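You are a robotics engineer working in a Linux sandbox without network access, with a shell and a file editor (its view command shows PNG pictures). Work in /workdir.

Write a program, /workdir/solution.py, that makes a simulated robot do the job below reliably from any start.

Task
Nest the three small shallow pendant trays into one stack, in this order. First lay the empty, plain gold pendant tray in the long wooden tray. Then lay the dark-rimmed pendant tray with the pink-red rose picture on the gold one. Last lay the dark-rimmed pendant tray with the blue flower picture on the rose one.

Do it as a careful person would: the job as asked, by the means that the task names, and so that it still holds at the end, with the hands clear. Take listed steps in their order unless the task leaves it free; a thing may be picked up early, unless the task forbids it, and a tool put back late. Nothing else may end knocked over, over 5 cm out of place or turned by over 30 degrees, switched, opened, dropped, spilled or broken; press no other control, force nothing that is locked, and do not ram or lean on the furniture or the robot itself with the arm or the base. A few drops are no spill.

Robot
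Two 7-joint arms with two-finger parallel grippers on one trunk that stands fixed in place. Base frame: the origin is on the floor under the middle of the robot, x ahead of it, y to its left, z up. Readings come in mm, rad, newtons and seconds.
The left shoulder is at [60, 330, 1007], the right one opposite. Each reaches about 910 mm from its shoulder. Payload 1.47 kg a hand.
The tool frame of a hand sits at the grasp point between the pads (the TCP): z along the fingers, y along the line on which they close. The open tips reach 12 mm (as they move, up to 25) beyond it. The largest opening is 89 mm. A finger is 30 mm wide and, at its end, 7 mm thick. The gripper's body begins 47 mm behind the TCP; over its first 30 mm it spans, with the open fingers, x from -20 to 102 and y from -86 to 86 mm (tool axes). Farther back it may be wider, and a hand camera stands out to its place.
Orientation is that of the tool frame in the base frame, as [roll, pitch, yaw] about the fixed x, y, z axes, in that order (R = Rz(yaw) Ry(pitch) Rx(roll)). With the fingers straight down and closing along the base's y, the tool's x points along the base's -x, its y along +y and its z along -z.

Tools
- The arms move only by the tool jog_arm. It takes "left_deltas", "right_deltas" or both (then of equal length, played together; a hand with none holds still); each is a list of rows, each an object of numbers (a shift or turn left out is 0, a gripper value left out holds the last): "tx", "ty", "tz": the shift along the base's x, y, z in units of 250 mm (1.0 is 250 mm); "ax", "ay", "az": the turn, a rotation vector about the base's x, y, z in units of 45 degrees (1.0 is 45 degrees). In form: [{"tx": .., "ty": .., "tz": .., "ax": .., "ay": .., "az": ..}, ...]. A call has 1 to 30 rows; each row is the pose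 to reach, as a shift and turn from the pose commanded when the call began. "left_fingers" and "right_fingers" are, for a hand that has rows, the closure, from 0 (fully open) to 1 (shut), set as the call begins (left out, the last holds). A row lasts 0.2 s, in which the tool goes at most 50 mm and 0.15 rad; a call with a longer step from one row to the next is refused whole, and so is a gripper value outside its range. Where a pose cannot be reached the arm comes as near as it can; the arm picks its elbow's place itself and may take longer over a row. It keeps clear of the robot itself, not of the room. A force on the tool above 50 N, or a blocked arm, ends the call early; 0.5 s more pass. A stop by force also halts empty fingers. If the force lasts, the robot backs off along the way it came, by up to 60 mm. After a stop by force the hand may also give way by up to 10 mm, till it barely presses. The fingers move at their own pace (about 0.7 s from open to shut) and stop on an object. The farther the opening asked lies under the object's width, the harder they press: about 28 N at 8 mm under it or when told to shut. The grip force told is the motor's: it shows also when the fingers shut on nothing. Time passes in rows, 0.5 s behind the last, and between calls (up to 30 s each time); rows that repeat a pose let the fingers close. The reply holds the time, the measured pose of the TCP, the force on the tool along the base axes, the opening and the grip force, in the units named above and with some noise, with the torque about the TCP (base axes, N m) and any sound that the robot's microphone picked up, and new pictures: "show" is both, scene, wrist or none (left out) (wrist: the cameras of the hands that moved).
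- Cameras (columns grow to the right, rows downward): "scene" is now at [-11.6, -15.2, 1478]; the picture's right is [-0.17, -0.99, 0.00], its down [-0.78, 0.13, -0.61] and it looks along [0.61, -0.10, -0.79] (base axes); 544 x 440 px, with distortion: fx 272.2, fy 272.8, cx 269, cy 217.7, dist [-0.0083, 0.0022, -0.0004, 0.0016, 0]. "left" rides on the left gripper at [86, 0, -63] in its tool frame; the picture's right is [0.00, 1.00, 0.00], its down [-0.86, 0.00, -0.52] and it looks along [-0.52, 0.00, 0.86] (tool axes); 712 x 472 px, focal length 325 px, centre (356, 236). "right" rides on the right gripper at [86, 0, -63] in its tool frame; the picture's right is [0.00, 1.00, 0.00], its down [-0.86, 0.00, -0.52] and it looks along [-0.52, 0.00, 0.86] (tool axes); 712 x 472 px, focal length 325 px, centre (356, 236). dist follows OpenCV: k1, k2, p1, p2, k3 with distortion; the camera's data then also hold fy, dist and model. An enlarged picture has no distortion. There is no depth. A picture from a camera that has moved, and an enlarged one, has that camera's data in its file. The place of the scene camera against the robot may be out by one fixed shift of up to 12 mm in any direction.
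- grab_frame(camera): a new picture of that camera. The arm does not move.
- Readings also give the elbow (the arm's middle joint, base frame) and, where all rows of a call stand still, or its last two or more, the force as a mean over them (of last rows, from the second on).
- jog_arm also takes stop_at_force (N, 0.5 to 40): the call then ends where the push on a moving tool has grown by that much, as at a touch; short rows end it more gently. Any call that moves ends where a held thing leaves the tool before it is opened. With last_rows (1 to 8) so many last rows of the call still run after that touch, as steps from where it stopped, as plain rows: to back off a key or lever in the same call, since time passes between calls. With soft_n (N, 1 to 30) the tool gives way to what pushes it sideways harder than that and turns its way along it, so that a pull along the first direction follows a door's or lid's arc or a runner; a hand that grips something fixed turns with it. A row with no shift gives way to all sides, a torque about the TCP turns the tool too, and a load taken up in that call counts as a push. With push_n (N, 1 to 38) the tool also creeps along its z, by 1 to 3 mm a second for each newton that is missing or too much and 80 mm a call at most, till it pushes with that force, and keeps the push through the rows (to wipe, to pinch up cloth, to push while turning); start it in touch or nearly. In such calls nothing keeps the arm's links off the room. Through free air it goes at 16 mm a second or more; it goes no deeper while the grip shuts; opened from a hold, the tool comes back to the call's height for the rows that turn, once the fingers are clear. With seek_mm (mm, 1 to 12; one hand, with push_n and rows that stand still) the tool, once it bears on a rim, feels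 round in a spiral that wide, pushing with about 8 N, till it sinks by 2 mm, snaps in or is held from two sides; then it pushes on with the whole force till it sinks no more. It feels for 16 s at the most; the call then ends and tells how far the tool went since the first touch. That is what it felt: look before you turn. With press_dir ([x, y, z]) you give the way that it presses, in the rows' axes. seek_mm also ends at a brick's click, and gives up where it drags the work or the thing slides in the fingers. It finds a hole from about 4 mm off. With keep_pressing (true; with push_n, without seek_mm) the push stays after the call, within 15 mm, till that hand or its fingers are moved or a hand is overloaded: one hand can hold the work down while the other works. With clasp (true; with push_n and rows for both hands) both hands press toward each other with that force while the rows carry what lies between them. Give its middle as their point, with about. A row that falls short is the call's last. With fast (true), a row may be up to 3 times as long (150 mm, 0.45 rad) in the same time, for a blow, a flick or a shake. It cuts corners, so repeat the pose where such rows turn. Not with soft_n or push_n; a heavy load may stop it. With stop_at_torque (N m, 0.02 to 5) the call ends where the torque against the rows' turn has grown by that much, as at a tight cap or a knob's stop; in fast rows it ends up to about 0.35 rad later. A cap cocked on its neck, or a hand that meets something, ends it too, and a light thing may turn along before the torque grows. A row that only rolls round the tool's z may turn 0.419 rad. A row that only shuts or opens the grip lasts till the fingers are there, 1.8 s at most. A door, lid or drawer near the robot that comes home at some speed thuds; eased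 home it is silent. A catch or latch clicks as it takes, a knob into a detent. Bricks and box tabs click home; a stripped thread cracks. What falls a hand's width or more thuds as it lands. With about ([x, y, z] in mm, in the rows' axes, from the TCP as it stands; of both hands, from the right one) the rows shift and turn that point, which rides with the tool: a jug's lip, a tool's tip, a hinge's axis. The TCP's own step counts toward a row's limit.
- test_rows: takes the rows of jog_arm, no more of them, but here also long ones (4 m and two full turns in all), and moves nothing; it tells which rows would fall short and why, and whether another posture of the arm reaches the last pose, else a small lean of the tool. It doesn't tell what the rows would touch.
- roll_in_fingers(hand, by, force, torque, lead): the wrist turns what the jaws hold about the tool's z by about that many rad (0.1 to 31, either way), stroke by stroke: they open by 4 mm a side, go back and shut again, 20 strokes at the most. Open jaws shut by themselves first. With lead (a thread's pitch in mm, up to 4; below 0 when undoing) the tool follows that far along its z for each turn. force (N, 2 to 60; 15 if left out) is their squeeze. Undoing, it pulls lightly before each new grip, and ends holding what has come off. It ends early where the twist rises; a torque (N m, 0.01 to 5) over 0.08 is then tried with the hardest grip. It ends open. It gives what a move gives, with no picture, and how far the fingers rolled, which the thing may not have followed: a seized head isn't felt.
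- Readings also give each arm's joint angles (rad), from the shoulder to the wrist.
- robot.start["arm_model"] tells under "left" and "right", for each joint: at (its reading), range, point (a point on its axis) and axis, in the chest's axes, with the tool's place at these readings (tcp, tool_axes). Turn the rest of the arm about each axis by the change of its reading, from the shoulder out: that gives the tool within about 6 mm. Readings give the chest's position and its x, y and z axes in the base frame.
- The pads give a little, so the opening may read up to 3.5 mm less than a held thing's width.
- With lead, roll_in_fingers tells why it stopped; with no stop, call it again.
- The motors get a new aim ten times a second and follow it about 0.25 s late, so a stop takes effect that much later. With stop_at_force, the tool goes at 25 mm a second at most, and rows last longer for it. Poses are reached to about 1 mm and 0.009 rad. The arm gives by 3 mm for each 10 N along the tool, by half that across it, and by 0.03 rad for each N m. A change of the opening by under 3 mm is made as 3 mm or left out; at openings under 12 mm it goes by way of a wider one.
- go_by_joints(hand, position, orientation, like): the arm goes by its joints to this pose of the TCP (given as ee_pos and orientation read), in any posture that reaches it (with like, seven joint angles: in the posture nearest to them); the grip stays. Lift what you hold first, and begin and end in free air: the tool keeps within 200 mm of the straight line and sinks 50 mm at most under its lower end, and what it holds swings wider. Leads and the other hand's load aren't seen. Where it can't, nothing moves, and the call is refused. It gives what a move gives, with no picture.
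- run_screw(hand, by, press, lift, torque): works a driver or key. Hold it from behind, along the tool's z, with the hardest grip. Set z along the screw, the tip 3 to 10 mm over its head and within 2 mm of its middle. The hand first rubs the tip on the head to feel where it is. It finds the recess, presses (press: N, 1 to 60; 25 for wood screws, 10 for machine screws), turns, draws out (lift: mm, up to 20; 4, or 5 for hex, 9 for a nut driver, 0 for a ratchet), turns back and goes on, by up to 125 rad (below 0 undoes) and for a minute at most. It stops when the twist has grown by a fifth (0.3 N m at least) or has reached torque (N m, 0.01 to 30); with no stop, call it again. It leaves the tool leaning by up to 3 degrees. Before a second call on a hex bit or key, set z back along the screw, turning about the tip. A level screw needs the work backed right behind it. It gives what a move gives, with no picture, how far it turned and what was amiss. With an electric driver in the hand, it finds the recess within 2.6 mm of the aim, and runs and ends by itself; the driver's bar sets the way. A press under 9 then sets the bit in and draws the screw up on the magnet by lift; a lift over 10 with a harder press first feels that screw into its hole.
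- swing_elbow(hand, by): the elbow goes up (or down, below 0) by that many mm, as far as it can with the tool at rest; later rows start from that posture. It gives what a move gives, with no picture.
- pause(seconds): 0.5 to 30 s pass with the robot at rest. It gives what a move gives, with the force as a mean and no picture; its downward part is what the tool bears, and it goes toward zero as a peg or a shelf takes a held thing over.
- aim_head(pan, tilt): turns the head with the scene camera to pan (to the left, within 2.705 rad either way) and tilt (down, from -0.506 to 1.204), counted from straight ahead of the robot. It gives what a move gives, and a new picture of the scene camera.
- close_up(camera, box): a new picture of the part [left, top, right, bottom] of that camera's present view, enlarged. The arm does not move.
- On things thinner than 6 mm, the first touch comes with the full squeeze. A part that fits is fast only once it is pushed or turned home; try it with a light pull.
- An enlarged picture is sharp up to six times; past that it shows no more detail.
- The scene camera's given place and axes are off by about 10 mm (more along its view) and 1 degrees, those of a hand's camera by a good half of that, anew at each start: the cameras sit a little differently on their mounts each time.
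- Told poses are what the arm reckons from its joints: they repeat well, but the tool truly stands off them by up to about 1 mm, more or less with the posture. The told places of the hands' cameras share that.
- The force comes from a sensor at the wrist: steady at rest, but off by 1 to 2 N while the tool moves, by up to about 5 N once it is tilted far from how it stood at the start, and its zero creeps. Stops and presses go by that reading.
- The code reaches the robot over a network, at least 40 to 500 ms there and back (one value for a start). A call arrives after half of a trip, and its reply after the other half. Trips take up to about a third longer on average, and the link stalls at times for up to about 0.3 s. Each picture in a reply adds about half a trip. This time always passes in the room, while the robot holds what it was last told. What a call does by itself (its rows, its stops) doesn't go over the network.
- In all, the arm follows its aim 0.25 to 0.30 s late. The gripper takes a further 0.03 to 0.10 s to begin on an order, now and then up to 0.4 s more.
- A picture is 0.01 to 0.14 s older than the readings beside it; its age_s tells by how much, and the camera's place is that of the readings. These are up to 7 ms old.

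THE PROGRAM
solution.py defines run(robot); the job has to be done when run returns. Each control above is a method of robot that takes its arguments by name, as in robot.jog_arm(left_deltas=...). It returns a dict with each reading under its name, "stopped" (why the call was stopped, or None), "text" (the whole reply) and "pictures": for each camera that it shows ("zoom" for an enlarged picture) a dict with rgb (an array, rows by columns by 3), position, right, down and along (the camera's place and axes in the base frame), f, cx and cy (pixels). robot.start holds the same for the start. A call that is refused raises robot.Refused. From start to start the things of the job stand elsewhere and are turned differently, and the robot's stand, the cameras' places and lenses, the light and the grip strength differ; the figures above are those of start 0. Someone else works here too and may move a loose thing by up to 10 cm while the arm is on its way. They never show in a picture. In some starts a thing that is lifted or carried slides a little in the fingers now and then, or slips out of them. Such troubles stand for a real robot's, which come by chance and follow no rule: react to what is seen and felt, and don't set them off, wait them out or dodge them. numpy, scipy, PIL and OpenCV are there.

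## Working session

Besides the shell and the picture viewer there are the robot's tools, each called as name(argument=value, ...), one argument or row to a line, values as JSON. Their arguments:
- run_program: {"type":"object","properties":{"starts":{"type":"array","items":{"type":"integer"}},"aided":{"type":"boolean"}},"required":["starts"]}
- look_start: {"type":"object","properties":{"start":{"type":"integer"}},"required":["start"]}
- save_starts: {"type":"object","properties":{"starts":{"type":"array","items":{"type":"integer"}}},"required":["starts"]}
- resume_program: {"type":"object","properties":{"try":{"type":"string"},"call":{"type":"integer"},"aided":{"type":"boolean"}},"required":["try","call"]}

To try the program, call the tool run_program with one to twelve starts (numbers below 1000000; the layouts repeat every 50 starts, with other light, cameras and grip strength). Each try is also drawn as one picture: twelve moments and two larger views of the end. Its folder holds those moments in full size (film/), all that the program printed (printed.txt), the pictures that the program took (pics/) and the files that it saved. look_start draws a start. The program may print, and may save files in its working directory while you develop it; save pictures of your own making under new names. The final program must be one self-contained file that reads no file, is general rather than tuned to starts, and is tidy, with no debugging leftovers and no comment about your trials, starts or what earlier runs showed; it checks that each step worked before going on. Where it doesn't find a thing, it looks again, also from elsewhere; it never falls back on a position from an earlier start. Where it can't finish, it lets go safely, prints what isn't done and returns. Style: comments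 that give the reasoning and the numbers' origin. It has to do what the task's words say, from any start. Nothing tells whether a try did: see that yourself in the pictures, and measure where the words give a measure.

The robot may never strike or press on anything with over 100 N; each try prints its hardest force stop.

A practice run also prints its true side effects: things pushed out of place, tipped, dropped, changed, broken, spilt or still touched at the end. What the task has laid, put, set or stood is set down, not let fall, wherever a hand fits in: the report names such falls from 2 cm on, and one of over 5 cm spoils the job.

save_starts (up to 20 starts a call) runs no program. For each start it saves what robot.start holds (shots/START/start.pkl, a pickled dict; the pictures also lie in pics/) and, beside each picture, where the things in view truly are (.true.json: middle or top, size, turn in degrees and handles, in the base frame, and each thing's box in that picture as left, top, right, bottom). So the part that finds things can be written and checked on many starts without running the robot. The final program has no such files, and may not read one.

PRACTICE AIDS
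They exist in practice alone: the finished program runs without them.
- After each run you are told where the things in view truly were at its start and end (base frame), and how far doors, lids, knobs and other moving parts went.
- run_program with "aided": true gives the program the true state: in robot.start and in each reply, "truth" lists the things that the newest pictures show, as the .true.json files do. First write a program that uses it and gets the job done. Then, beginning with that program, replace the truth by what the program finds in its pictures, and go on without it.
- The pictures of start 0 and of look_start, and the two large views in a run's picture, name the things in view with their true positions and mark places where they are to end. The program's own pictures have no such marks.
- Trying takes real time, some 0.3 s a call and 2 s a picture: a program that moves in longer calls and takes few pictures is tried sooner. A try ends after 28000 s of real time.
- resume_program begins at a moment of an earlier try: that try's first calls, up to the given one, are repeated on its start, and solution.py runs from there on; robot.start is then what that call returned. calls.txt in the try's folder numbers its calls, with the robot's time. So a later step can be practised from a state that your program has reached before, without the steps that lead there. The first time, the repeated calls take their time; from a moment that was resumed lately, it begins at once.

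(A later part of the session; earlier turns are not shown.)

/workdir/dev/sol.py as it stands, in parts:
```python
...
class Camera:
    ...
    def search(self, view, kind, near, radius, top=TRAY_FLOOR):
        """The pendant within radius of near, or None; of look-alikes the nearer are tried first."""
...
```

```bash
cd /workdir; python b2.py 025_start114 025_start117 | grep -v "laid=True" | sed 's/low[0-9]*,-\?[0-9]*/low/g' | cut -c1-120
```

```text
===== 025_start114
 surve
 calib#22 l e 609,-21 t1 z763 e230 T739,61,-87 surve pick_0 td-1.7 DROP
#50 l e 701,67 t20 z783 e232 T739,61,-87 pick_0 low td-0.3
#69 l e 629,70 t0 z763 e232 T739,61,-87 surve pick_0 td-1.8 lay low td-2.2
#107 l r 644,176 t0 z763 e95 T739,61,-87 pick_0 td4.2 !fingers did not come down be
#119 l r 644,176 t0 z763 e95 T739,61,-87 surve pick_0 td-1.5 DROP
#148 l r 725,133 t0 z770 e74 T739,61,-87 surve pick_1 !rose is not in fingers
#177 l r 730,133 t0 z770 e74 T739,61,-87 surve pick_1 !rose is not in fingers
#202 l r 736,131 t0 z770 e73 T739,61,-87 pick_1 !rose is not in fingers
#220 l r 735,130 t0 z770 e72 T739,61,-87 surve slide >727,162 td-1.9
#246 l r 730,146 t0 z770 e71 T737,73,-87 pick_1 !rose is not in fingers
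#259 l r 738,143 t9 z773 e62 T737,73,-87 pick_0 low td-2.3
#278 l r 724,240 t0 z763 e69 T737,73,-87 pick_0 td-2.0 DROP
#294 l r 715,117 t9 z774 e98 T737,73,-87 nudge h767.5
#307 l r 711,108 t6 z772 e99 T737,73,-87 nudge h767.5
#318 l r 711,106 t5 z772 e99 T737,73,-87 surve nudge h767.5
#342 l r 710,107 t6 z771 e99 T737,73,-87 nudge h767.5
#352 l r 709,105 t5 z771 e99 T737,73,-87 surve nudge h767.5
#375 l r 708,104 t4 z771 e98 T737,73,-87 surve nudge h767.5
#397 l r 708,104 t6 z771 e98 T737,73,-87 nudge h767.5
#407 l r 708,103 t4 z771 e98 T737,73,-87 surve nudge h767.5
#436 l r 708,103 t4 z771 e98 T737,73,-87 nudge h767.5
#446 l r 708,103 t4 z771 e98 T737,73,-87 nudge h767.5
#459 l r 709,103 t4 z771 e98 T737,73,-87 surve nudge h767.5
#481 l r 709,102 t4 z771 e98 T737,73,-87 nudge h767.5
#493 l r 709,102 t4 z771 e98 T737,73,-87 surve nudge h767.5
#517 l r 708,102 t4 z771 e98 T737,73,-87
===== 025_start117
 surve
 calib#24 r e 659,-160 t0 z763 e238 T633,43,-74 pick_0 td0.2
 calib#56 l e 564,38 t17 z780 e267 T633,43,-74 nudge h760.5
#67 l e 564,16 t3 z763 e268 T633,43,-74 slide >540,12 td-1.4
#81 l e 539,12 t0 z763 e268 T633,43,-74 pick_0 td0.2 lay low td-0.2
#107 l r 496,421 t0 z763 e145 T633,43,-74 pick_0 td0.0 DROP
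#123 l r 612,34 t7 z773 e48 T633,43,-74 pick_0 low td-0.3
#145 l r 548,10 t0 z763 e49 T634,41,-74 pick_0 td0.0 DROP
#161 l r 618,32 t10 z774 e16 T634,41,-74 pick_0 low td-0.3
#181 l r 550,16 t0 z763 e9 T634,41,-74 pick_0 td0.1 lay !rose is not in fingers
#196 l r 612,68 t0 z767 e68 T634,41,-74 slide >612,100 td0.1
#210 l r 612,100 t0 z767 e68 T634,41,-74 pick_0 td0.0 lay low td-0.3
#243 r b 617,-343 t0 z763 e326 T635,40,-74 pick_0 td0.4 DROP
#260 r b 621,22 t14 z778 e25 T635,40,-74 nudge h770.5
#271 r b 617,15 t2 z769 e14 T635,40,-74 slide >645,-17 td-0.0
#285 r b 646,-19 t0 z767 e14 T635,40,-74 pick_0 td0.0 DROP
#308 l b 641,64 t14 z775 e357 T635,40,-74 nudge h764.5 !"stopped in row 13 left hand
#318 l b 640,64 t13 z775 e357 T635,40,-74 nudge h764.5
#329 l b 662,64 t5 z771 e12 T640,41,-76 nudge h764.5
#345 l b 670,58 t5 z771 e20 T646,40,-77 nudge h764.5
#356 l b 676,49 t5 z771 e42 T647,40,-77 nudge h770.5
#367 l b 676,48 t5 z771 e42 T647,40,-77 nudge h770.5
#377 l b 676,48 t5 z771 e42 T647,40,-77 nudge h770.5
#387 l b 676,48 t5 z771 e42 T647,40,-77 nudge h770.5
#397 l b 676,48 t5 z771 e42 T647,40,-77 nudge h770.5
#408 l b 676,48 t5 z771 e42 T647,40,-77 nudge h770.5
#418 l b 676,48 t5 z771 e42 T647,40,-77 nudge h770.5
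#434 l b 676,48 t5 z771 e42 T647,40,-77 nudge h770.5
#452 l b 676,48 t5 z771 e42 T647,40,-77
```

```bash
cd /workdir && python b2.py 025_start10{0,1,2,4,5,6,9} 025_start11{3,6,9} | grep -A1 "nudge\|=====" | grep -v "^--\|surve" | sed 's/low[0-9]*,-\?[0-9]*/low/g' | cut -c1-90
```

```text
===== 025_start100
#149 l r 571,106 t19 z781 e15 T632,5,138 nudge h774.2 !"stopped in row 9 left hand:
#158 l r 568,106 t15 z778 e12 T632,5,138 nudge h774.2
#176 l r 568,103 t0 z767 e8 T632,5,138 slide >572,67 td-1.2
===== 025_start101
#114 l r 722,211 t9 z773 e243 T709,223,1 nudge h767.5
#124 l r 737,203 t5 z770 e241 T709,223,1 nudge h764.5
#134 l r 736,196 t0 z767 e244 T709,223,1 slide >756,216 td-1.6
#311 l b 709,197 t16 z778 e31 T718,216,-1 nudge h770.5
#322 l b 694,192 t8 z773 e44 T718,216,-1 nudge h764.5
#339 l b 700,184 t8 z773 e40 T718,216,-1 nudge h764.5
#350 l b 708,183 t0 z767 e35 T718,216,-1 slide >660,211 td-0.8
#463 l b 748,206 t13 z775 e38 T714,218,-2 nudge h770.5
#475 l b 754,206 t0 z767 e39 T714,218,-2 pick_0 td-0.8 lay low td-0.9
===== 025_start102
#235 l b 683,86 t14 z776 e115 T707,70,-101 nudge h764.5
#246 l b 675,80 t11 z774 e111 T707,70,-101 nudge h770.5
#257 l b 674,82 t0 z767 e114 T707,70,-101 slide >702,138 td0.3
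#288 l b 684,88 t11 z774 e53 T712,73,-102 nudge h764.5
#298 l b 677,77 t0 z767 e49 T712,73,-102 slide >677,25 td0.4
===== 025_start104
#71 l e 690,187 t6 z767 e211 T669,77,-83 nudge h764.5
#81 l e 689,191 t3 z767 e212 T669,77,-83 slide >669,167 td-1.1
#171 l r 600,217 t30 z783 e152 T680,86,-78 nudge h760.5
#187 l r 572,217 t0 z763 e156 T680,86,-78 pick_0 td0.2 DROP
#203 l r 664,71 t10 z773 e149 T680,86,-78 nudge h767.5
#217 l r 657,58 t0 z767 e146 T680,86,-78 slide >677,26 td0.4
#327 l b 713,124 t24 z781 e171 T680,82,-78 nudge h774.2
#341 l b 707,123 t0 z767 e165 T680,82,-78 pick_0 td0.4 lay low td0.4
===== 025_start105
===== 025_start106
#52 r e 582,44 t19 z780 e113 T623,142,88 nudge h774.2
#63 r e 584,44 t3 z767 e112 T623,142,88 slide >612,56 td-2.4
#137 l r 609,114 t6 z772 e317 T623,142,88 nudge h764.5
#147 l r 593,115 t3 z770 e313 T623,142,88 slide >617,155 td-1.0
#285 l b 661,118 t16 z776 e113 T634,147,86 nudge h770.5
#295 l b 666,131 t0 z767 e108 T634,147,86 slide >642,171 td0.2
#325 l b 628,124 t14 z777 e80 T639,146,84 nudge h764.5
#336 l b 633,152 t0 z767 e86 T639,146,84 pick_0 td-0.2 lay low td-0.3
===== 025_start109
#122 l r 557,35 t8 z772 e96 T576,27,97 nudge h767.5
#132 l r 545,42 t6 z771 e93 T576,27,97 nudge h767.5
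#143 l r 544,46 t0 z767 e95 T576,27,97 slide >564,90 td-0.8
#174 l r 557,46 t7 z772 e107 T576,27,97 nudge h767.5
#186 l r 554,56 t0 z767 e111 T576,27,97 slide >578,84 td-0.5
===== 025_start113
#248 r r 638,-70 t7 z772 e295 T666,-96,-12 nudge h764.5
#258 r r 626,-51 t3 z770 e280 T666,-96,-12 pick_0 td-0.6 lay low td-1.8
#337 r b 650,-81 t13 z777 e236 T667,-96,-12 nudge h764.5
#348 r b 656,-58 t0 z767 e233 T667,-96,-12 slide >684,-90 td-1.1
===== 025_start116
#113 l r 656,11 t8 z773 e74 T682,-19,131 nudge h767.5
#123 l r 639,31 t0 z767 e75 T682,-19,131 pick_0 td0.2 DROP
#140 l r 639,-1 t9 z772 e98 T679,-21,132 nudge h767.5
#157 l r 632,1 t7 z771 e103 T679,-21,132 nudge h767.5
#167 l r 626,-1 t0 z767 e103 T679,-21,132 slide >614,43 td-0.2
===== 025_start119
#153 l r 612,77 t8 z772 e230 T655,118,69 nudge h767.5
#164 l r 610,92 t0 z767 e241 T655,118,69 slide >650,128 td0.1
#230 r b 656,-1 t24 z780 e251 T661,114,67 nudge h774.2
#242 r b 650,3 t0 z767 e250 T661,114,67 slide >626,15 td0.0
#272 r b 619,43 t12 z775 e281 T664,113,68 nudge h764.5
#282 r b 605,53 t10 z774 e284 T664,113,68 nudge h764.5
#301 l b 606,63 t10 z775 e305 T664,113,68 nudge h764.5
#315 l b 609,72 t8 z773 e307 T664,113,68 nudge h770.5
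#327 l b 610,75 t7 z773 e312 T664,113,68 nudge h770.5
#337 l b 610,75 t7 z773 e312 T664,113,68 nudge h770.5
#347 l b 612,78 t7 z772 e315 T664,113,68 nudge h770.5
#364 l b 614,84 t7 z772 e321 T664,113,68 nudge h770.5
#376 l b 615,88 t8 z773 e324 T664,113,68 nudge h770.5
#387 l b 617,92 t0 z767 e333 T664,113,68 slide >669,204 td0.7
 calib#445 l r 660,100 t4 z771 e202 T668,123,68 nudge h767.5
#457 l r 664,103 t0 z767 e196 T668,123,68 pick_1 !rose is not in fingers
```

```bash
cd /workdir && cat > tds.py <<'E'
import glob,re,numpy as np,collections
for d in sorted(glob.glob('runs/02[1-9]*/debug.txt')):
    T=collections.defaultdict(list); ctx=None
    for l in open(d):
        m=re.match(r'>> (\w+) \((left|right)',l)
        if m: ctx=m.groups()
        m=re.search(r'touch_down .* -> (\S+)',l)
        if m and ctx and m.group(1)!='None' and abs(float(m.group(1)))<4: T[ctx[1][0],ctx[0][:4]].append(float(m.group(1)))
    print(d.split('/')[1],' '.join('%s%s %.1f/%.1f'%(k[0],k[1][0],np.median(v),np.std(v)) for k,v in sorted(T.items()) if k[1] in('pick','lowe')))
E
python tds.py; grep -n "measure_tray\|survey" runs/025_start114/debug.txt | cut -c1-130 | head -20; awk '/#119 /,/#150 /' runs/025_start114/debug.txt | grep "#" | sed 's/ q \[[^]]*\]//' | cut -c1-140 | tail -16
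```

```text
021_start1 ll -0.7/0.0 lp -0.3/0.2 rl 0.2/0.0 rp 0.4/0.0
021_start13 ll -0.4/0.0 lp 0.0/0.0 rl -0.1/0.2 rp 0.2/0.2
021_start14 ll 0.2/0.1 lp 0.6/0.1 rl 0.0/0.0 rp 0.1/0.0
021_start15 ll 0.0/0.0 lp 0.1/0.1 rl 0.0/0.6 rp -0.2/0.1
021_start16 ll 0.1/0.0 lp 0.8/0.0 rl -0.1/0.2 rp 0.3/0.1
021_start5 ll 0.4/0.0 lp 0.9/0.0 rl -0.3/0.1 rp 0.2/0.1
021_start6 ll -0.2/0.1 lp 0.3/0.0 rl 0.0/0.2 rp 0.4/0.1
021_start7 ll 0.0/0.2 lp 0.4/0.1 rl -0.3/0.1 rp -0.2/0.0
022_start50 ll -0.2/0.0 lp 0.1/0.0 rl 0.2/0.3 rp 0.6/0.1
022_start52 ll -1.4/0.0 lp -0.9/0.0 rl 0.4/0.0 rp 0.3/0.1
022_start53 ll -0.2/0.0 lp -0.1/0.0 rl 0.8/0.1 rp 0.9/0.0
022_start54 ll -0.5/0.2 lp -0.1/0.2 rl -0.1/0.0 rp 0.0/0.0
022_start58 ll 1.1/0.9 lp 0.2/0.1 rl -0.4/0.2 rp 0.2/0.1
022_start59 ll -0.6/0.0 lp -0.3/0.0 rl -0.9/0.2 rp -0.6/0.0
022_start60 ll 0.0/0.1 lp 0.2/0.1 rl 0.1/0.0 rp 0.1/0.0
022_start61 ll 0.1/0.1 lp 0.4/0.1 rl -0.6/0.0 rp 0.1/0.0
022_start62 ll -0.1/0.4 lp 0.1/0.0 rl -0.3/0.0 rp 0.0/0.0
022_start67 ll -0.3/0.1 lp 0.1/0.1 rl -0.2/0.0 rp 0.2/0.1
022_start68 ll -0.3/0.0 lp 0.2/0.0 rl -0.7/0.1 rp -0.2/0.0
022_start69 ll -0.5/0.0 lp -0.1/0.2 rl -0.1/0.2 rp 0.2/0.0
023_start63 ll -0.3/0.0 lp -0.3/0.0 rl -0.7/0.6 rp -0.1/0.1
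023_start64 ll -1.1/1.3 lp 0.2/0.2 rl -0.2/0.0 rp 0.0/0.0
023_start65 ll -0.7/0.0 lp -0.8/0.0 rl -1.2/1.0 rp 0.1/0.1
023_start66 ll -0.3/0.0 lp 0.1/0.0 rl -0.3/0.3 rp 0.3/0.1
024_start108 ll -0.1/0.1 lp 0.2/0.1 rl 0.1/0.2 rp 0.0/0.1
024_start110 ll -0.4/0.2 lp -0.1/0.2 rl 0.0/0.0 rp 0.4/0.0
024_start111 ll 0.0/0.2 lp 0.3/0.2 rp 0.2/0.0
024_start117 ll -0.2/0.1 lp 0.0/0.0 rp 0.3/0.0
024_start14 ll 0.0/0.2 lp 0.5/0.1 rp 0.3/0.0
024_start3 ll 0.1/0.0 lp 0.1/0.0 rl -0.2/0.2 rp 0.1/0.2
024_start62 ll -0.2/0.1 lp 0.2/0.1 rl -0.3/0.0 rp 0.1/0.1
024_start7 ll -0.2/0.3 lp 0.4/0.7 rl -0.4/0.1 rp -0.3/0.0
025_start100 ll -0.3/0.1 lp -0.2/0.1 rp 0.2/0.2
025_start101 ll -0.9/0.8 lp -0.7/0.1 rl 0.3/0.6 rp 0.2/0.5
025_start102 ll -0.3/0.1 lp -0.1/0.1 rl 0.1/0.0 rp 0.3/0.0
025_start104 ll 0.2/1.4 lp 0.3/0.1 rl -0.2/0.0 rp 0.1/0.0
025_start105 ll -0.4/0.2 lp 0.2/0.0 rl 1.1/0.3 rp 1.5/0.2
025_start106 ll -0.2/0.2 lp -0.1/0.1 rl -0.1/0.2 rp 0.0/0.0
025_start109 ll -0.5/0.0 lp -0.3/0.1 rl -0.3/1.1 rp -0.1/0.1
025_start113 lp 0.0/0.0 rl -0.8/0.6 rp -0.5/0.7
025_start114 ll -2.2/0.9 lp -1.8/0.2
025_start116 ll -0.2/0.0 lp 0.2/0.0 rl -0.6/0.0 rp -0.4/0.0
025_start117 ll -0.3/0.0 lp 0.0/0.1 rp 0.2/0.2
025_start119 ll -0.2/0.2 lp 0.0/0.1 rp -0.2/0.1
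3:>> survey (0.8)
7:   survey  -> None (Tray([768.  56.] 95.0), [588.   0.], [628. -28.], [662. 174.], [ 620. -208.]) TRUE empt [608.6 -20.9] z763 t
22:>> measure_tray (left)
24:>> survey (0.8)
31:   survey  -> None (Tray([768.  56.] 95.0), [588.   0.], [628. -28.], [664. 172.], [ 620. -208.]) TRUE empt [608.6 -20.9] z763 
33:   measure_tray  -> None Tray([740.  59.] 93.0) TRUE empt [608.6 -20.9] z763 t0 e230; tray [739.0, 61.0, 764.0] -87.0; rose [64
52:>> measure_tray (left)
54:   measure_tray  -> None Tray([739.  61.] 93.2) TRUE empt [700.5  67.2] z783 t21 e232; tray [739.0, 61.0, 764.0] -87.0; rose [6
79:>> measure_tray (left)
81:>> survey (0.8)
88:   survey  -> None (Tray([768.  56.] 95.0), [588.   0.], [648.  64.], [664. 172.], [ 620. -208.]) TRUE empt [629.5  70.2] z763 
90:   measure_tray  -> None Tray([740.  61.] 93.0) TRUE empt [629.5  70.2] z763 t0 e232; tray [739.0, 61.0, 764.0] -87.0; rose [64
114:>> measure_tray (left)
116:   measure_tray  -> None Tray([739.  61.] 92.8) TRUE empt [727.4 119.8] z767 t0 e250; tray [739.0, 61.0, 764.0] -87.0; rose [6
125:>> measure_tray (left)
127:   measure_tray  -> None Tray([740.  61.] 92.8) TRUE empt [727.4 119.8] z767 t0 e250; tray [739.0, 61.0, 764.0] -87.0; rose [6
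142:>> measure_tray (left)
144:>> survey (0.8)
151:   survey  -> None (Tray([768.  56.] 95.0), [588.   0.], [727.5 118.9], [662. 174.], [ 620. -208.]) TRUE empt [727.4 119.8] z7
153:   measure_tray  -> None Tray([740.  60.] 93.0) TRUE empt [727.4 119.8] z767 t0 e250; tray [739.0, 61.0, 764.0] -87.0; rose [6
     measure (view, blue flower, Disc([ 620. -208.  763.] tilt 0.0 eye None)) -> Disc([ 627.5 -210.6  757.5] tilt 0.9 eye 112.0) #506
      #507 l t726 15 [679.2  68.  960.1] F [-0.7, -0.1, -0.2] gap 88.4 
      #509 l t728 4 [701.8 139.3 890. ] F [-0.2, 0.8, -0.2] gap 88.4 
      #510 l t730 3 [702.  138.2 801.8] F [-0.5, 0.2, -0.1] gap 0.0 
      #511 l t734 12 [701.8 138.3 766.4] F [-0.3, 0.0, -0.1] gap 0.0 
      #512 l t735 1 [702.  138.3 767.1] F [-0.2, 0.0, -0.2] gap 0.0 
      #513 l t736 1 [702.  138.5 767. ] F [-0.1, 0.0, -0.1] gap 0.0 
      #514 l t737 1 [702.1 138.3 767.2] F [-0.1, 0.3, -0.2] gap 0.0 
      #515 l t742 22 [708.7  97.1 768. ] F [-0.3, 0.1, 0.1] gap 0.0 
      #516 l t743 3 [708.2  96.9 799.3] F [-0.3, -0.4, -0.5] gap 0.0 
      #517 l t745 3 [712.9 103.4 891. ] F [-0.1, 0.1, -0.1] gap 88.8 
     measure (view, rose, Disc([708.  101.5 764. ] tilt 0.0 eye None)) -> Disc([708.4 101.8 767.3] tilt 4.8 eye 100.0) #519
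      #520 l t746 2 [680.9  71.  959.1] F [-0.2, -0.6, -0.4] gap 88.8 
      #522 l t748 1 [680.7  71.1 959.6] F [-0.2, -0.4, 0.1] gap 88.8 
      #523 l t751 15 [449.4 659.9 995.6] F [0.1, -0.5, 0.5] gap 88.8 
      #524 l t752 0 [450.3 660.1 995.2] F [-0.5, 0.0, 0.2] gap 88.8 
```

```bash
cd /workdir && ls && ls runs | tail -15 && sed -n 1,380p dev/sol.py
```

```text
b2.py
brief.py
chk.py
collect.py
data.py
debug.txt
dev
eye2.py
eyeset.pkl
eyeset.py
lg.py
lib0.py
lib1.py
mk.sh
mont.py
pics
runs
shots
show.sh
simgoal.py
simnudge.py
slips.py
solution.py
start0
stats.py
tab.py
tds.py
trayset.pkl
trayset.py
v
vis0.py
024_start3
024_start62
024_start7
025_start100
025_start101
025_start102
025_start104
025_start105
025_start106
025_start109
025_start113
025_start114
025_start116
025_start117
025_start119
"""Nest three pendant trays in the long wooden tray: the gold one, the rose on it, the blue flower on top.

The job runs as rounds of "look, decide, do one thing". A round finds the pendant whose turn it is and
either accepts it as laid, slides it to where it can be gripped, sets it down for the other hand, or lays
it. Since every round begins with a look, a slip or a thing moved by someone else costs only a round.

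Lengths are in mm, angles in degrees, places in the base frame.
"""
from collections import namedtuple

import cv2
import numpy as np
from scipy.ndimage import gaussian_filter1d
from scipy.optimize import least_squares
from scipy.spatial.transform import Rotation

GOLD, ROSE, BLUE = ORDER = ("gold", "rose", "blue flower")

# Sizes of the things. A pendant is a 32 x 3 dish with a rim of about 1 and an eyelet of 8 on one side;
# the wooden tray is 270 x 110 x 14, with walls of 5 and a floor of 4.
TABLE, TRAY_FLOOR, WALL_TOP = 760.0, 764.0, 774.0
RADIUS, PICTURE_RADIUS, THICK = 16.0, 14.9, 3.0
EYELET_AT, EYELET_RADIUS = 20.0, 3.5
TRAY_HALF, WALL = np.array([135.0, 55.0]), 5.0

# The hand. All places of a hand are those of its "tip": the point between the fingertips.
TIP = 25.0                    # the fingertips stand this far beyond the TCP at a pendant's width
WRIST = 260.0                 # from the tip back to the wrist
REACH = 705.0                 # from shoulder to wrist, as planned for; the arm is straight at 721
STRETCH = 716.0               # beyond this the hand leans back toward the shoulder
FULL_GAP = 89.0
OPEN_GAP = 45.0               # 6.5 of play on either side of a pendant, and still fits the tray
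WIDE_GAP = 57.0               # also clears an eyelet that points at a finger
GRIP_GAP = 22.0               # 10 under the pendant's width gives the full squeeze
HOLD_GAP = 28.0               # held, the gap reads over this (the pads give up to 3.5); empty, GRIP_GAP
OPEN_TIPS = 1.5               # at OPEN_GAP the fingertips stand this much short of the tip
FINGER_HALF, FINGER_THICK = 15.0, 10.0    # 7 thick at the end, about 10 at the height of the tray's wall
TWISTS = np.arange(20.0, 341.0, 5.0)      # the last joint's range leaves out 20 either side of twist 0
FINGERS_DOWN = Rotation.from_matrix(np.diag([-1.0, 1.0, -1.0]))

# Heights of the tip.
CARRY = WALL_TOP + 9          # just over the wall, so that a pendant that slips falls only 2 cm
HOVER = 800.0                 # a close look; what lies below is still seen past the fingers
LOOK = 890.0                  # shows 10 cm all round, as far as a thing may have been moved
SURVEY = 960.0                # shows the whole wooden tray
PARK = np.array([450.0, 660.0, 995.0])    # beside the scene camera's view of the table, over all on it

DISH_HOOK = 11.0              # the edge of the shut fingers meets the rim this far from a pendant's middle
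DISH_TOUCH = DISH_HOOK - 4    # and is set into the dish with 4 to spare
SIGHT_OFFSET = 52.0           # the stack is sighted this far toward the hand camera: in full view, eyelets apart
APART = 70.0                  # between pendants' middles: leaves room for the open fingers round one of them
NESTED = 3.0                  # pendants count as nested within a tenth of their width
FLAT = 4.0                    # a pendant with an edge up on another leans by 5.4 at least
STEEP = 16.0                  # a steeper one has its middle a whole thickness off the ground
ROUNDS = 60                   # a plain job takes 6 rounds; the rest is for slips and slides
ANGLES = np.arange(0.0, 360.0, 4.0)


Grip = namedtuple("Grip", "tip twist gap floor")


class Mishap(Exception):
    """A step did not work; the next round looks at how things stand."""


class Unfinished(Exception):
    """The job cannot be finished."""


# ---------------------------------------------------------------- geometry

def heading(degrees):
    angle = np.radians(degrees)
    return np.stack([np.cos(angle), np.sin(angle)], -1)


def square_axes(degrees):
    return heading(np.array([degrees, degrees + 90]))


def direction(xy):
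    return np.degrees(np.arctan2(xy[..., 1], xy[..., 0]))


def length(vectors):
    return np.linalg.norm(vectors, axis=-1)


def skew(a, b):
    """The angle between two lines, 0 to 90."""
    return np.abs((a - b + 90) % 180 - 90)


def point(xy, z):
    xy = np.asarray(xy, float)[..., :2]
    return np.concatenate([xy, np.broadcast_to(z, xy.shape[:-1])[..., None]], -1)


def grid(low, high, step):
    ticks = (np.arange(a, b + by / 2, by) for a, b, by in np.broadcast(low, high, step))
    return np.stack(np.meshgrid(*ticks, indexing="ij"), -1)


def finger_sweep(side, gap, step=3):
    """The ground that the fingers pass over from this gap to a pendant's rim, counted from the tip."""
    sweep = grid((-FINGER_HALF, RADIUS), (FINGER_HALF, gap / 2 + FINGER_THICK), step).reshape(-1, 2)
    return np.r_[sweep, -sweep] @ square_axes(side)


class Tray:
    """The outline of the wooden tray."""

    def __init__(self, middle, yaw):
        self.middle, self.yaw = np.array(middle, float), yaw
        self.axes = square_axes(yaw)

    def outside(self, xy):
        """The distance from the outline, below zero within it."""
        beyond = np.abs((xy - self.middle) @ self.axes.T) - TRAY_HALF
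        return length(np.maximum(beyond, 0)) + np.minimum(beyond.max(-1), 0)

    def off_wall(self, xy):
        return np.abs(self.outside(xy) + WALL / 2) - WALL / 2

    def carried(self, xy, before):
        """Where a place in the tray is now, if it was at xy when the tray lay as before."""
        turn = (self.yaw - before.yaw + 90) % 180 - 90
        return self.middle + (xy - before.middle) @ square_axes(turn)

    def floor(self, xy):
        return np.where(self.outside(xy) < -WALL / 2, TRAY_FLOOR, TABLE)

    def takes_hand(self, xy):
        """Whether the open fingers fit between the walls here."""
        return self.outside(xy) < -WALL - OPEN_GAP / 2 - FINGER_THICK


class Disc:
    """The top face of a pendant. Its slope is the way its normal leans, in rad; its eyelet is a direction."""

    def __init__(self, centre, slope=(0.0, 0.0)):
        self.centre, self.slope = np.array(centre, float), np.array(slope, float)
        self.xy, self.top = self.centre[:2], self.centre[2]
        self.tilt = np.degrees(length(self.slope))
        self.flat, self.raised = self.tilt < FLAT, self.tilt > STEEP
        self.axes = Rotation.from_rotvec([-self.slope[1], self.slope[0], 0]).as_matrix().T
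        self.eyelet = self.view = None

    def at(self, offsets):
        return self.centre + offsets @ self.axes[:2]

    def rays(self, radii):
        return self.at(heading(ANGLES)[:, None] * np.asarray(radii)[:, None])


# ---------------------------------------------------------------- pictures

class View:
    """A picture with the place and axes of its camera."""

    def __init__(self, picture):
        self.rgb = np.asarray(picture["rgb"], np.float32)
        self.place = np.array(picture["position"], float)
        self.axes = np.array([picture[name] for name in ("right", "down", "along")], float)
        self.focal = np.array([picture["f"], picture.get("fy", picture["f"])])
        self.middle = np.array([picture["cx"], picture["cy"]])
        self.size = np.array(self.rgb.shape[1::-1])

    def pixels(self, points):
        local = (points - self.place) @ self.axes.T
        return self.middle + self.focal * local[..., :2] / np.maximum(local[..., 2:], 1e-3)

    def colours(self, points):
        """The colours at a table of points, and which of them are in the picture."""
        at = self.pixels(points) - 0.5
        inside = np.clip(at, 0, self.size - 1)
        return cv2.remap(self.rgb, inside.astype(np.float32), None, cv2.INTER_LINEAR), (at == inside).all(-1)

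    def box(self, points):
        """The part of the picture to enlarge for these points; a sixth at least, as less is no sharper."""
        at = self.pixels(points).reshape(-1, 2)
        span = np.clip(at.max(0) - at.min(0), self.size / 6, self.size)
        corner = np.clip((at.max(0) + at.min(0) - span) / 2, 0, self.size - span)
        return [int(v) for v in (*corner, *(corner + span))]


class Plan:
    """Pictures redrawn as seen from straight above, for things at height z."""

    def __init__(self, views, low, high, z, step):
        self.xy, self.step = grid(low, high, step), step
        self.rgb = np.zeros(self.xy.shape[:2] + (3,), np.float32)
        self.seen = np.zeros(self.xy.shape[:2], bool)
        for view in views:
            rgb, seen = view.colours(point(self.xy, z))
            self.rgb[seen & ~self.seen] = rgb[seen & ~self.seen]
            self.seen |= seen

    def band_mean(self, values, distance, inner, outer, reach):
        """Round every cell: the mean of values where distance(offset) is in a band, and the share seen."""
        reach = self.step * np.ceil(reach / self.step)
        distances = distance(grid((-reach, -reach), (reach, reach), self.step))
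        kernel = ((distances >= inner) & (distances <= outer)).astype(np.float32)
        total, share = (cv2.filter2D((layer * self.seen).astype(np.float32), -1, kernel / kernel.sum(),
                                     borderType=cv2.BORDER_CONSTANT) for layer in (values, 1))
        return total / np.maximum(share, 0.05), share

    def ring_mean(self, values, inner, outer):
        return self.band_mean(values, length, inner, outer, outer)


def tints(rgb):
    """Yellowness, redness and lightness as logarithms, so that the first two don't change with the light."""
    r, g, b = np.moveaxis(np.log(rgb + 8), -1, 0)    # the 8 keeps the grain of black parts colourless
    return g - b, r - g, (r + g + b) / 3


def goldness(rgb):
    """About 0.6 on gold, 0.45 where it glares, and near 0 on wood, which is as red as it is yellow."""
    yellow, red, _ = tints(rgb)
    return yellow - np.abs(red)


def likeness(rgb, kind):
    """0 to 1: how far a colour is that of this pendant's face."""
    yellow, red, _ = tints(rgb)
    if kind == GOLD:
        return np.clip((goldness(rgb) - 0.1) / 0.35, 0, 1)
    if kind == ROSE:    # red less yellow is 0.8 on the rose and 0 on wood; purple has far less yellow
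        return np.clip((red - yellow - 0.25) / 0.3, 0, 1) * (yellow > -0.35)
    return np.clip((-yellow - 0.05) / 0.2, 0, 1) * (red < 0.1)    # the flower's yellowness is -0.4


def brownness(rgb):
    """About 0.3 on the wooden tray and 0.1 on the whitewashed table."""
    yellow, red, _ = tints(rgb)
    return np.clip(np.minimum(yellow + 0.05, red), 0, 0.35)


def find_blobs(plan, kind):
    """Pendant-sized patches of the right colour as (score, place), best first. A pendant scores near 1."""
    like = likeness(plan.rgb, kind)
    inside, share = plan.ring_mean(like, 0, 14 if kind == GOLD else 11)
    around = plan.ring_mean(like, 17, 26)[0]
    if kind == GOLD:
        score = inside - around
    else:    # a flower fills about half of its picture, and has a dark border
        light = tints(plan.rgb)[2]
        dark = plan.ring_mean(light, 18, 24)[0] - plan.ring_mean(light, 11, 14)[0]
        score = 2 * np.maximum(inside - 3 * around, 0) * np.clip(0.4 + dark, 0, 1)
    score[share < 0.8] = 0
    blobs = []
    while score.max() > 0.15 and len(blobs) < 4:
        cell = np.unravel_index(score.argmax(), score.shape)
        blobs.append((score[cell], plan.xy[cell]))
        score[length(plan.xy - plan.xy[cell]) < 25] = 0
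    return blobs


def rim_edges(view, disc, kind, reach, blur):
    """The best edge on each ray, within reach of the disc's: the gold one's outline, or a picture's border."""
    step, margin = 0.05, 20
    radius = RADIUS if kind == GOLD else PICTURE_RADIUS
    radii = radius + np.arange(-reach / step - margin, reach / step + margin) * step
    points = disc.rays(radii)
    rgb, seen = view.colours(points)
    rgb = gaussian_filter1d(rgb, blur / step, axis=1)
    if kind == GOLD:
        signal = -3 * np.clip(goldness(rgb), 0.05, 0.5)
    else:    # from the black border to the rim, both the light and the share of gold in it jump
        signal = np.log(np.maximum(rgb[..., :2].min(-1) - rgb[..., 2], 0) + 8) + tints(rgb)[2]
    shift = int(2 * blur / step)
    rise = gaussian_filter1d(np.roll(signal, -shift, 1) - np.roll(signal, shift, 1), blur / step, axis=1) * seen
    rays, best = np.arange(len(ANGLES)), margin + rise[:, margin:-margin].argmax(1)
    return points[rays, best], radii[best], rise[rays, best] > 0.3    # grain stays well under 0.3


def on_one_oval(radii, strong):
    """The largest set of edges that one oval (two harmonics through five spread rays) passes within 0.6."""
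    count = len(ANGLES)
    waves = np.c_[np.ones(count), heading(ANGLES), heading(2 * ANGLES)]
    random = np.random.default_rng(0)
    picks = (np.arange(5) * count // 5 + random.integers(0, count, (200, 1)) + random.integers(-5, 6, (200, 5))) % count
    ovals = np.linalg.solve(waves[picks], radii[picks][..., None])[..., 0] @ waves.T
    agree = (np.abs(ovals - radii) < 0.6) & strong
    return agree[agree.sum(1).argmax()]


def rim_misfit(view, disc, kind, edges):
    sight, rays = view.place - disc.centre, edges - view.place
    offsets = sight - rays * ((sight @ disc.axes[2]) / (rays @ disc.axes[2]))[:, None]
    radii = length(offsets)
    if kind != GOLD:
        return radii - PICTURE_RADIUS
    # The side wall that faces the camera may or may not look gold, so the edge may lie anywhere across it.
    side = np.maximum(THICK * (offsets @ sight) / radii / (sight @ disc.axes[2]), 0)
    return radii - np.clip(radii, RADIUS, RADIUS + side)


def fit_pendant(view, kind, disc):
    """The pendant that lies about as disc does, or None. The rim's known size gives its distance."""
    pixel = length(disc.centre - view.place) / view.focal[0]
    blur = np.clip(0.6 * pixel, 0.15, 0.45)
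    for reach in (8, 5, 2.5, 2.5 if kind == GOLD else 0.8):
        edges, radii, use = rim_edges(view, disc, kind, reach, blur)
        rough = reach > 3
        if rough:
            use = on_one_oval(radii, use)
        if use.mean() < 0.3:
            return None
        # An oval fits two tilts; the slope as an extra misfit picks the flatter.
        fit = least_squares(lambda p: np.r_[rim_misfit(view, Disc(p[:3], p[3:]), kind, edges[use]), p[3:]],
                            np.r_[disc.centre, disc.slope], loss="cauchy", f_scale=0.6 if rough else 0.15,
                            x_scale=[1, 1, 5, 0.1, 0.1], max_nfev=40)
        disc = Disc(fit.x[:3], fit.x[3:])
        if disc.tilt > 80:
            return None
    round_share = np.mean(use & (np.abs(rim_misfit(view, disc, kind, edges)) < 0.15 + pixel / 2))
    face = likeness(view.colours(disc.rays(np.sqrt(np.arange(4, 140, 8.0))))[0], kind).mean(1)
    # Fingers may hide a third of the rim. Gold fills its whole face, a flower about half of it.
    if round_share < 0.55 or face.mean() < (0.8 if kind == GOLD else 0.12):
        return None
    # The eyelet is the place where a small ring is gold and its hole or its surroundings are not.
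    centres, arcs = heading(ANGLES)[:, None] * EYELET_AT, heading(ANGLES[:, None] + np.arange(-100, 101, 10))
    ring, hole, beyond = (likeness(view.colours(disc.at(centres + radius * arcs))[0], GOLD).mean(1)
                          for radius in (EYELET_RADIUS, EYELET_RADIUS - 2, EYELET_RADIUS + 2))
    score = ring - np.minimum(hole, beyond)
    if kind != GOLD:    # a neighbour's may lie as near, but its own is 50 (give or take 25) clockwise of the flower
        score += 10 * np.minimum(heading(ANGLES + 50 - direction(face @ heading(ANGLES)))[:, 0], heading(25)[0])
    disc.eyelet, disc.view = ANGLES[score.argmax()], view
    return disc


def overhang(disc, layers):
    """How far a pendant under this one lies off its middle; 0 if no rim shows beside the stack."""
    lower = disc.centre - [0, 0, THICK]
    sight = (disc.view.place - lower)[:2] / (disc.view.place - lower)[2]
    shifts = grid((-24, -24), (24, 24), 0.5).reshape(-1, 1, 2)
    rim, beyond = (shifts + radius * heading(ANGLES[::2]) for radius in (RADIUS - 0.5, RADIUS + 1.5))
    heights = np.linspace(THICK, -THICK * layers, 5)
    shows = np.min([length(rim + height * sight) for height in heights], 0) > RADIUS + 0.5
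    on_rim, off_rim = (likeness(disc.view.colours(lower + point(at, 0))[0], GOLD) for at in (rim, beyond))
    # An arc has to be a third of the circle at least, so that eyelets alone stay under a half.
    score = ((on_rim - off_rim) * shows).sum(1) / np.maximum(shows.sum(1), shows.shape[1] / 3)
    return length(shifts[score.argmax(), 0]) if score.max() > 0.5 else 0.0


def is_nested(disc, layers):
    """Whether a pendant lies flat on so many others, with none of them sticking out under it."""
    return layers == 0 or (disc.flat and overhang(disc, layers) <= NESTED)


def find_tray(views, low, high):
    """Where an outline of the tray's size best parts brown from not brown; None if it does nowhere."""
    plan = Plan(views, low, high, (TABLE + WALL_TOP) / 2, 4.0)
    light = tints(plan.rgb)[2]
    brown = brownness(plan.rgb) * (1 + np.clip(np.median(light) - light, 0, 0.5))    # brown streaks are lighter
    best, tray = 0.08, None    # half of what the tray scores
    for yaw in range(0, 180, 5):
        (inside, share), (around, _) = (plan.band_mean(brown, Tray((0, 0), yaw).outside, *band, 170)
                                        for band in ((-24, 0), (0, 20)))
        score = (inside - around) * np.minimum(share / 0.8, 1)
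        cell = np.unravel_index(score.argmax(), score.shape)
        if score[cell] > best:
            best, tray = score[cell], Tray(plan.xy[cell], yaw)
    return tray


def refine_tray(view, tray):
    """The same in narrow bands along the outline that this camera sees, good to a mm or two."""
    spots, normals = [], []
    for normal in ((1, 0), (-1, 0), (0, 1), (0, -1)):
        along = np.abs(normal[::-1])
        half = TRAY_HALF @ along - 4
        spots.append(TRAY_HALF * normal + np.arange(-half, half, 3.0)[:, None] * along)
        normals.append(np.broadcast_to(normal, spots[-1].shape))
    spots, normals = np.vstack(spots), np.vstack(normals)

    def browner_outside(pose, band):
        axes = Tray(pose[:2], pose[2]).axes
```

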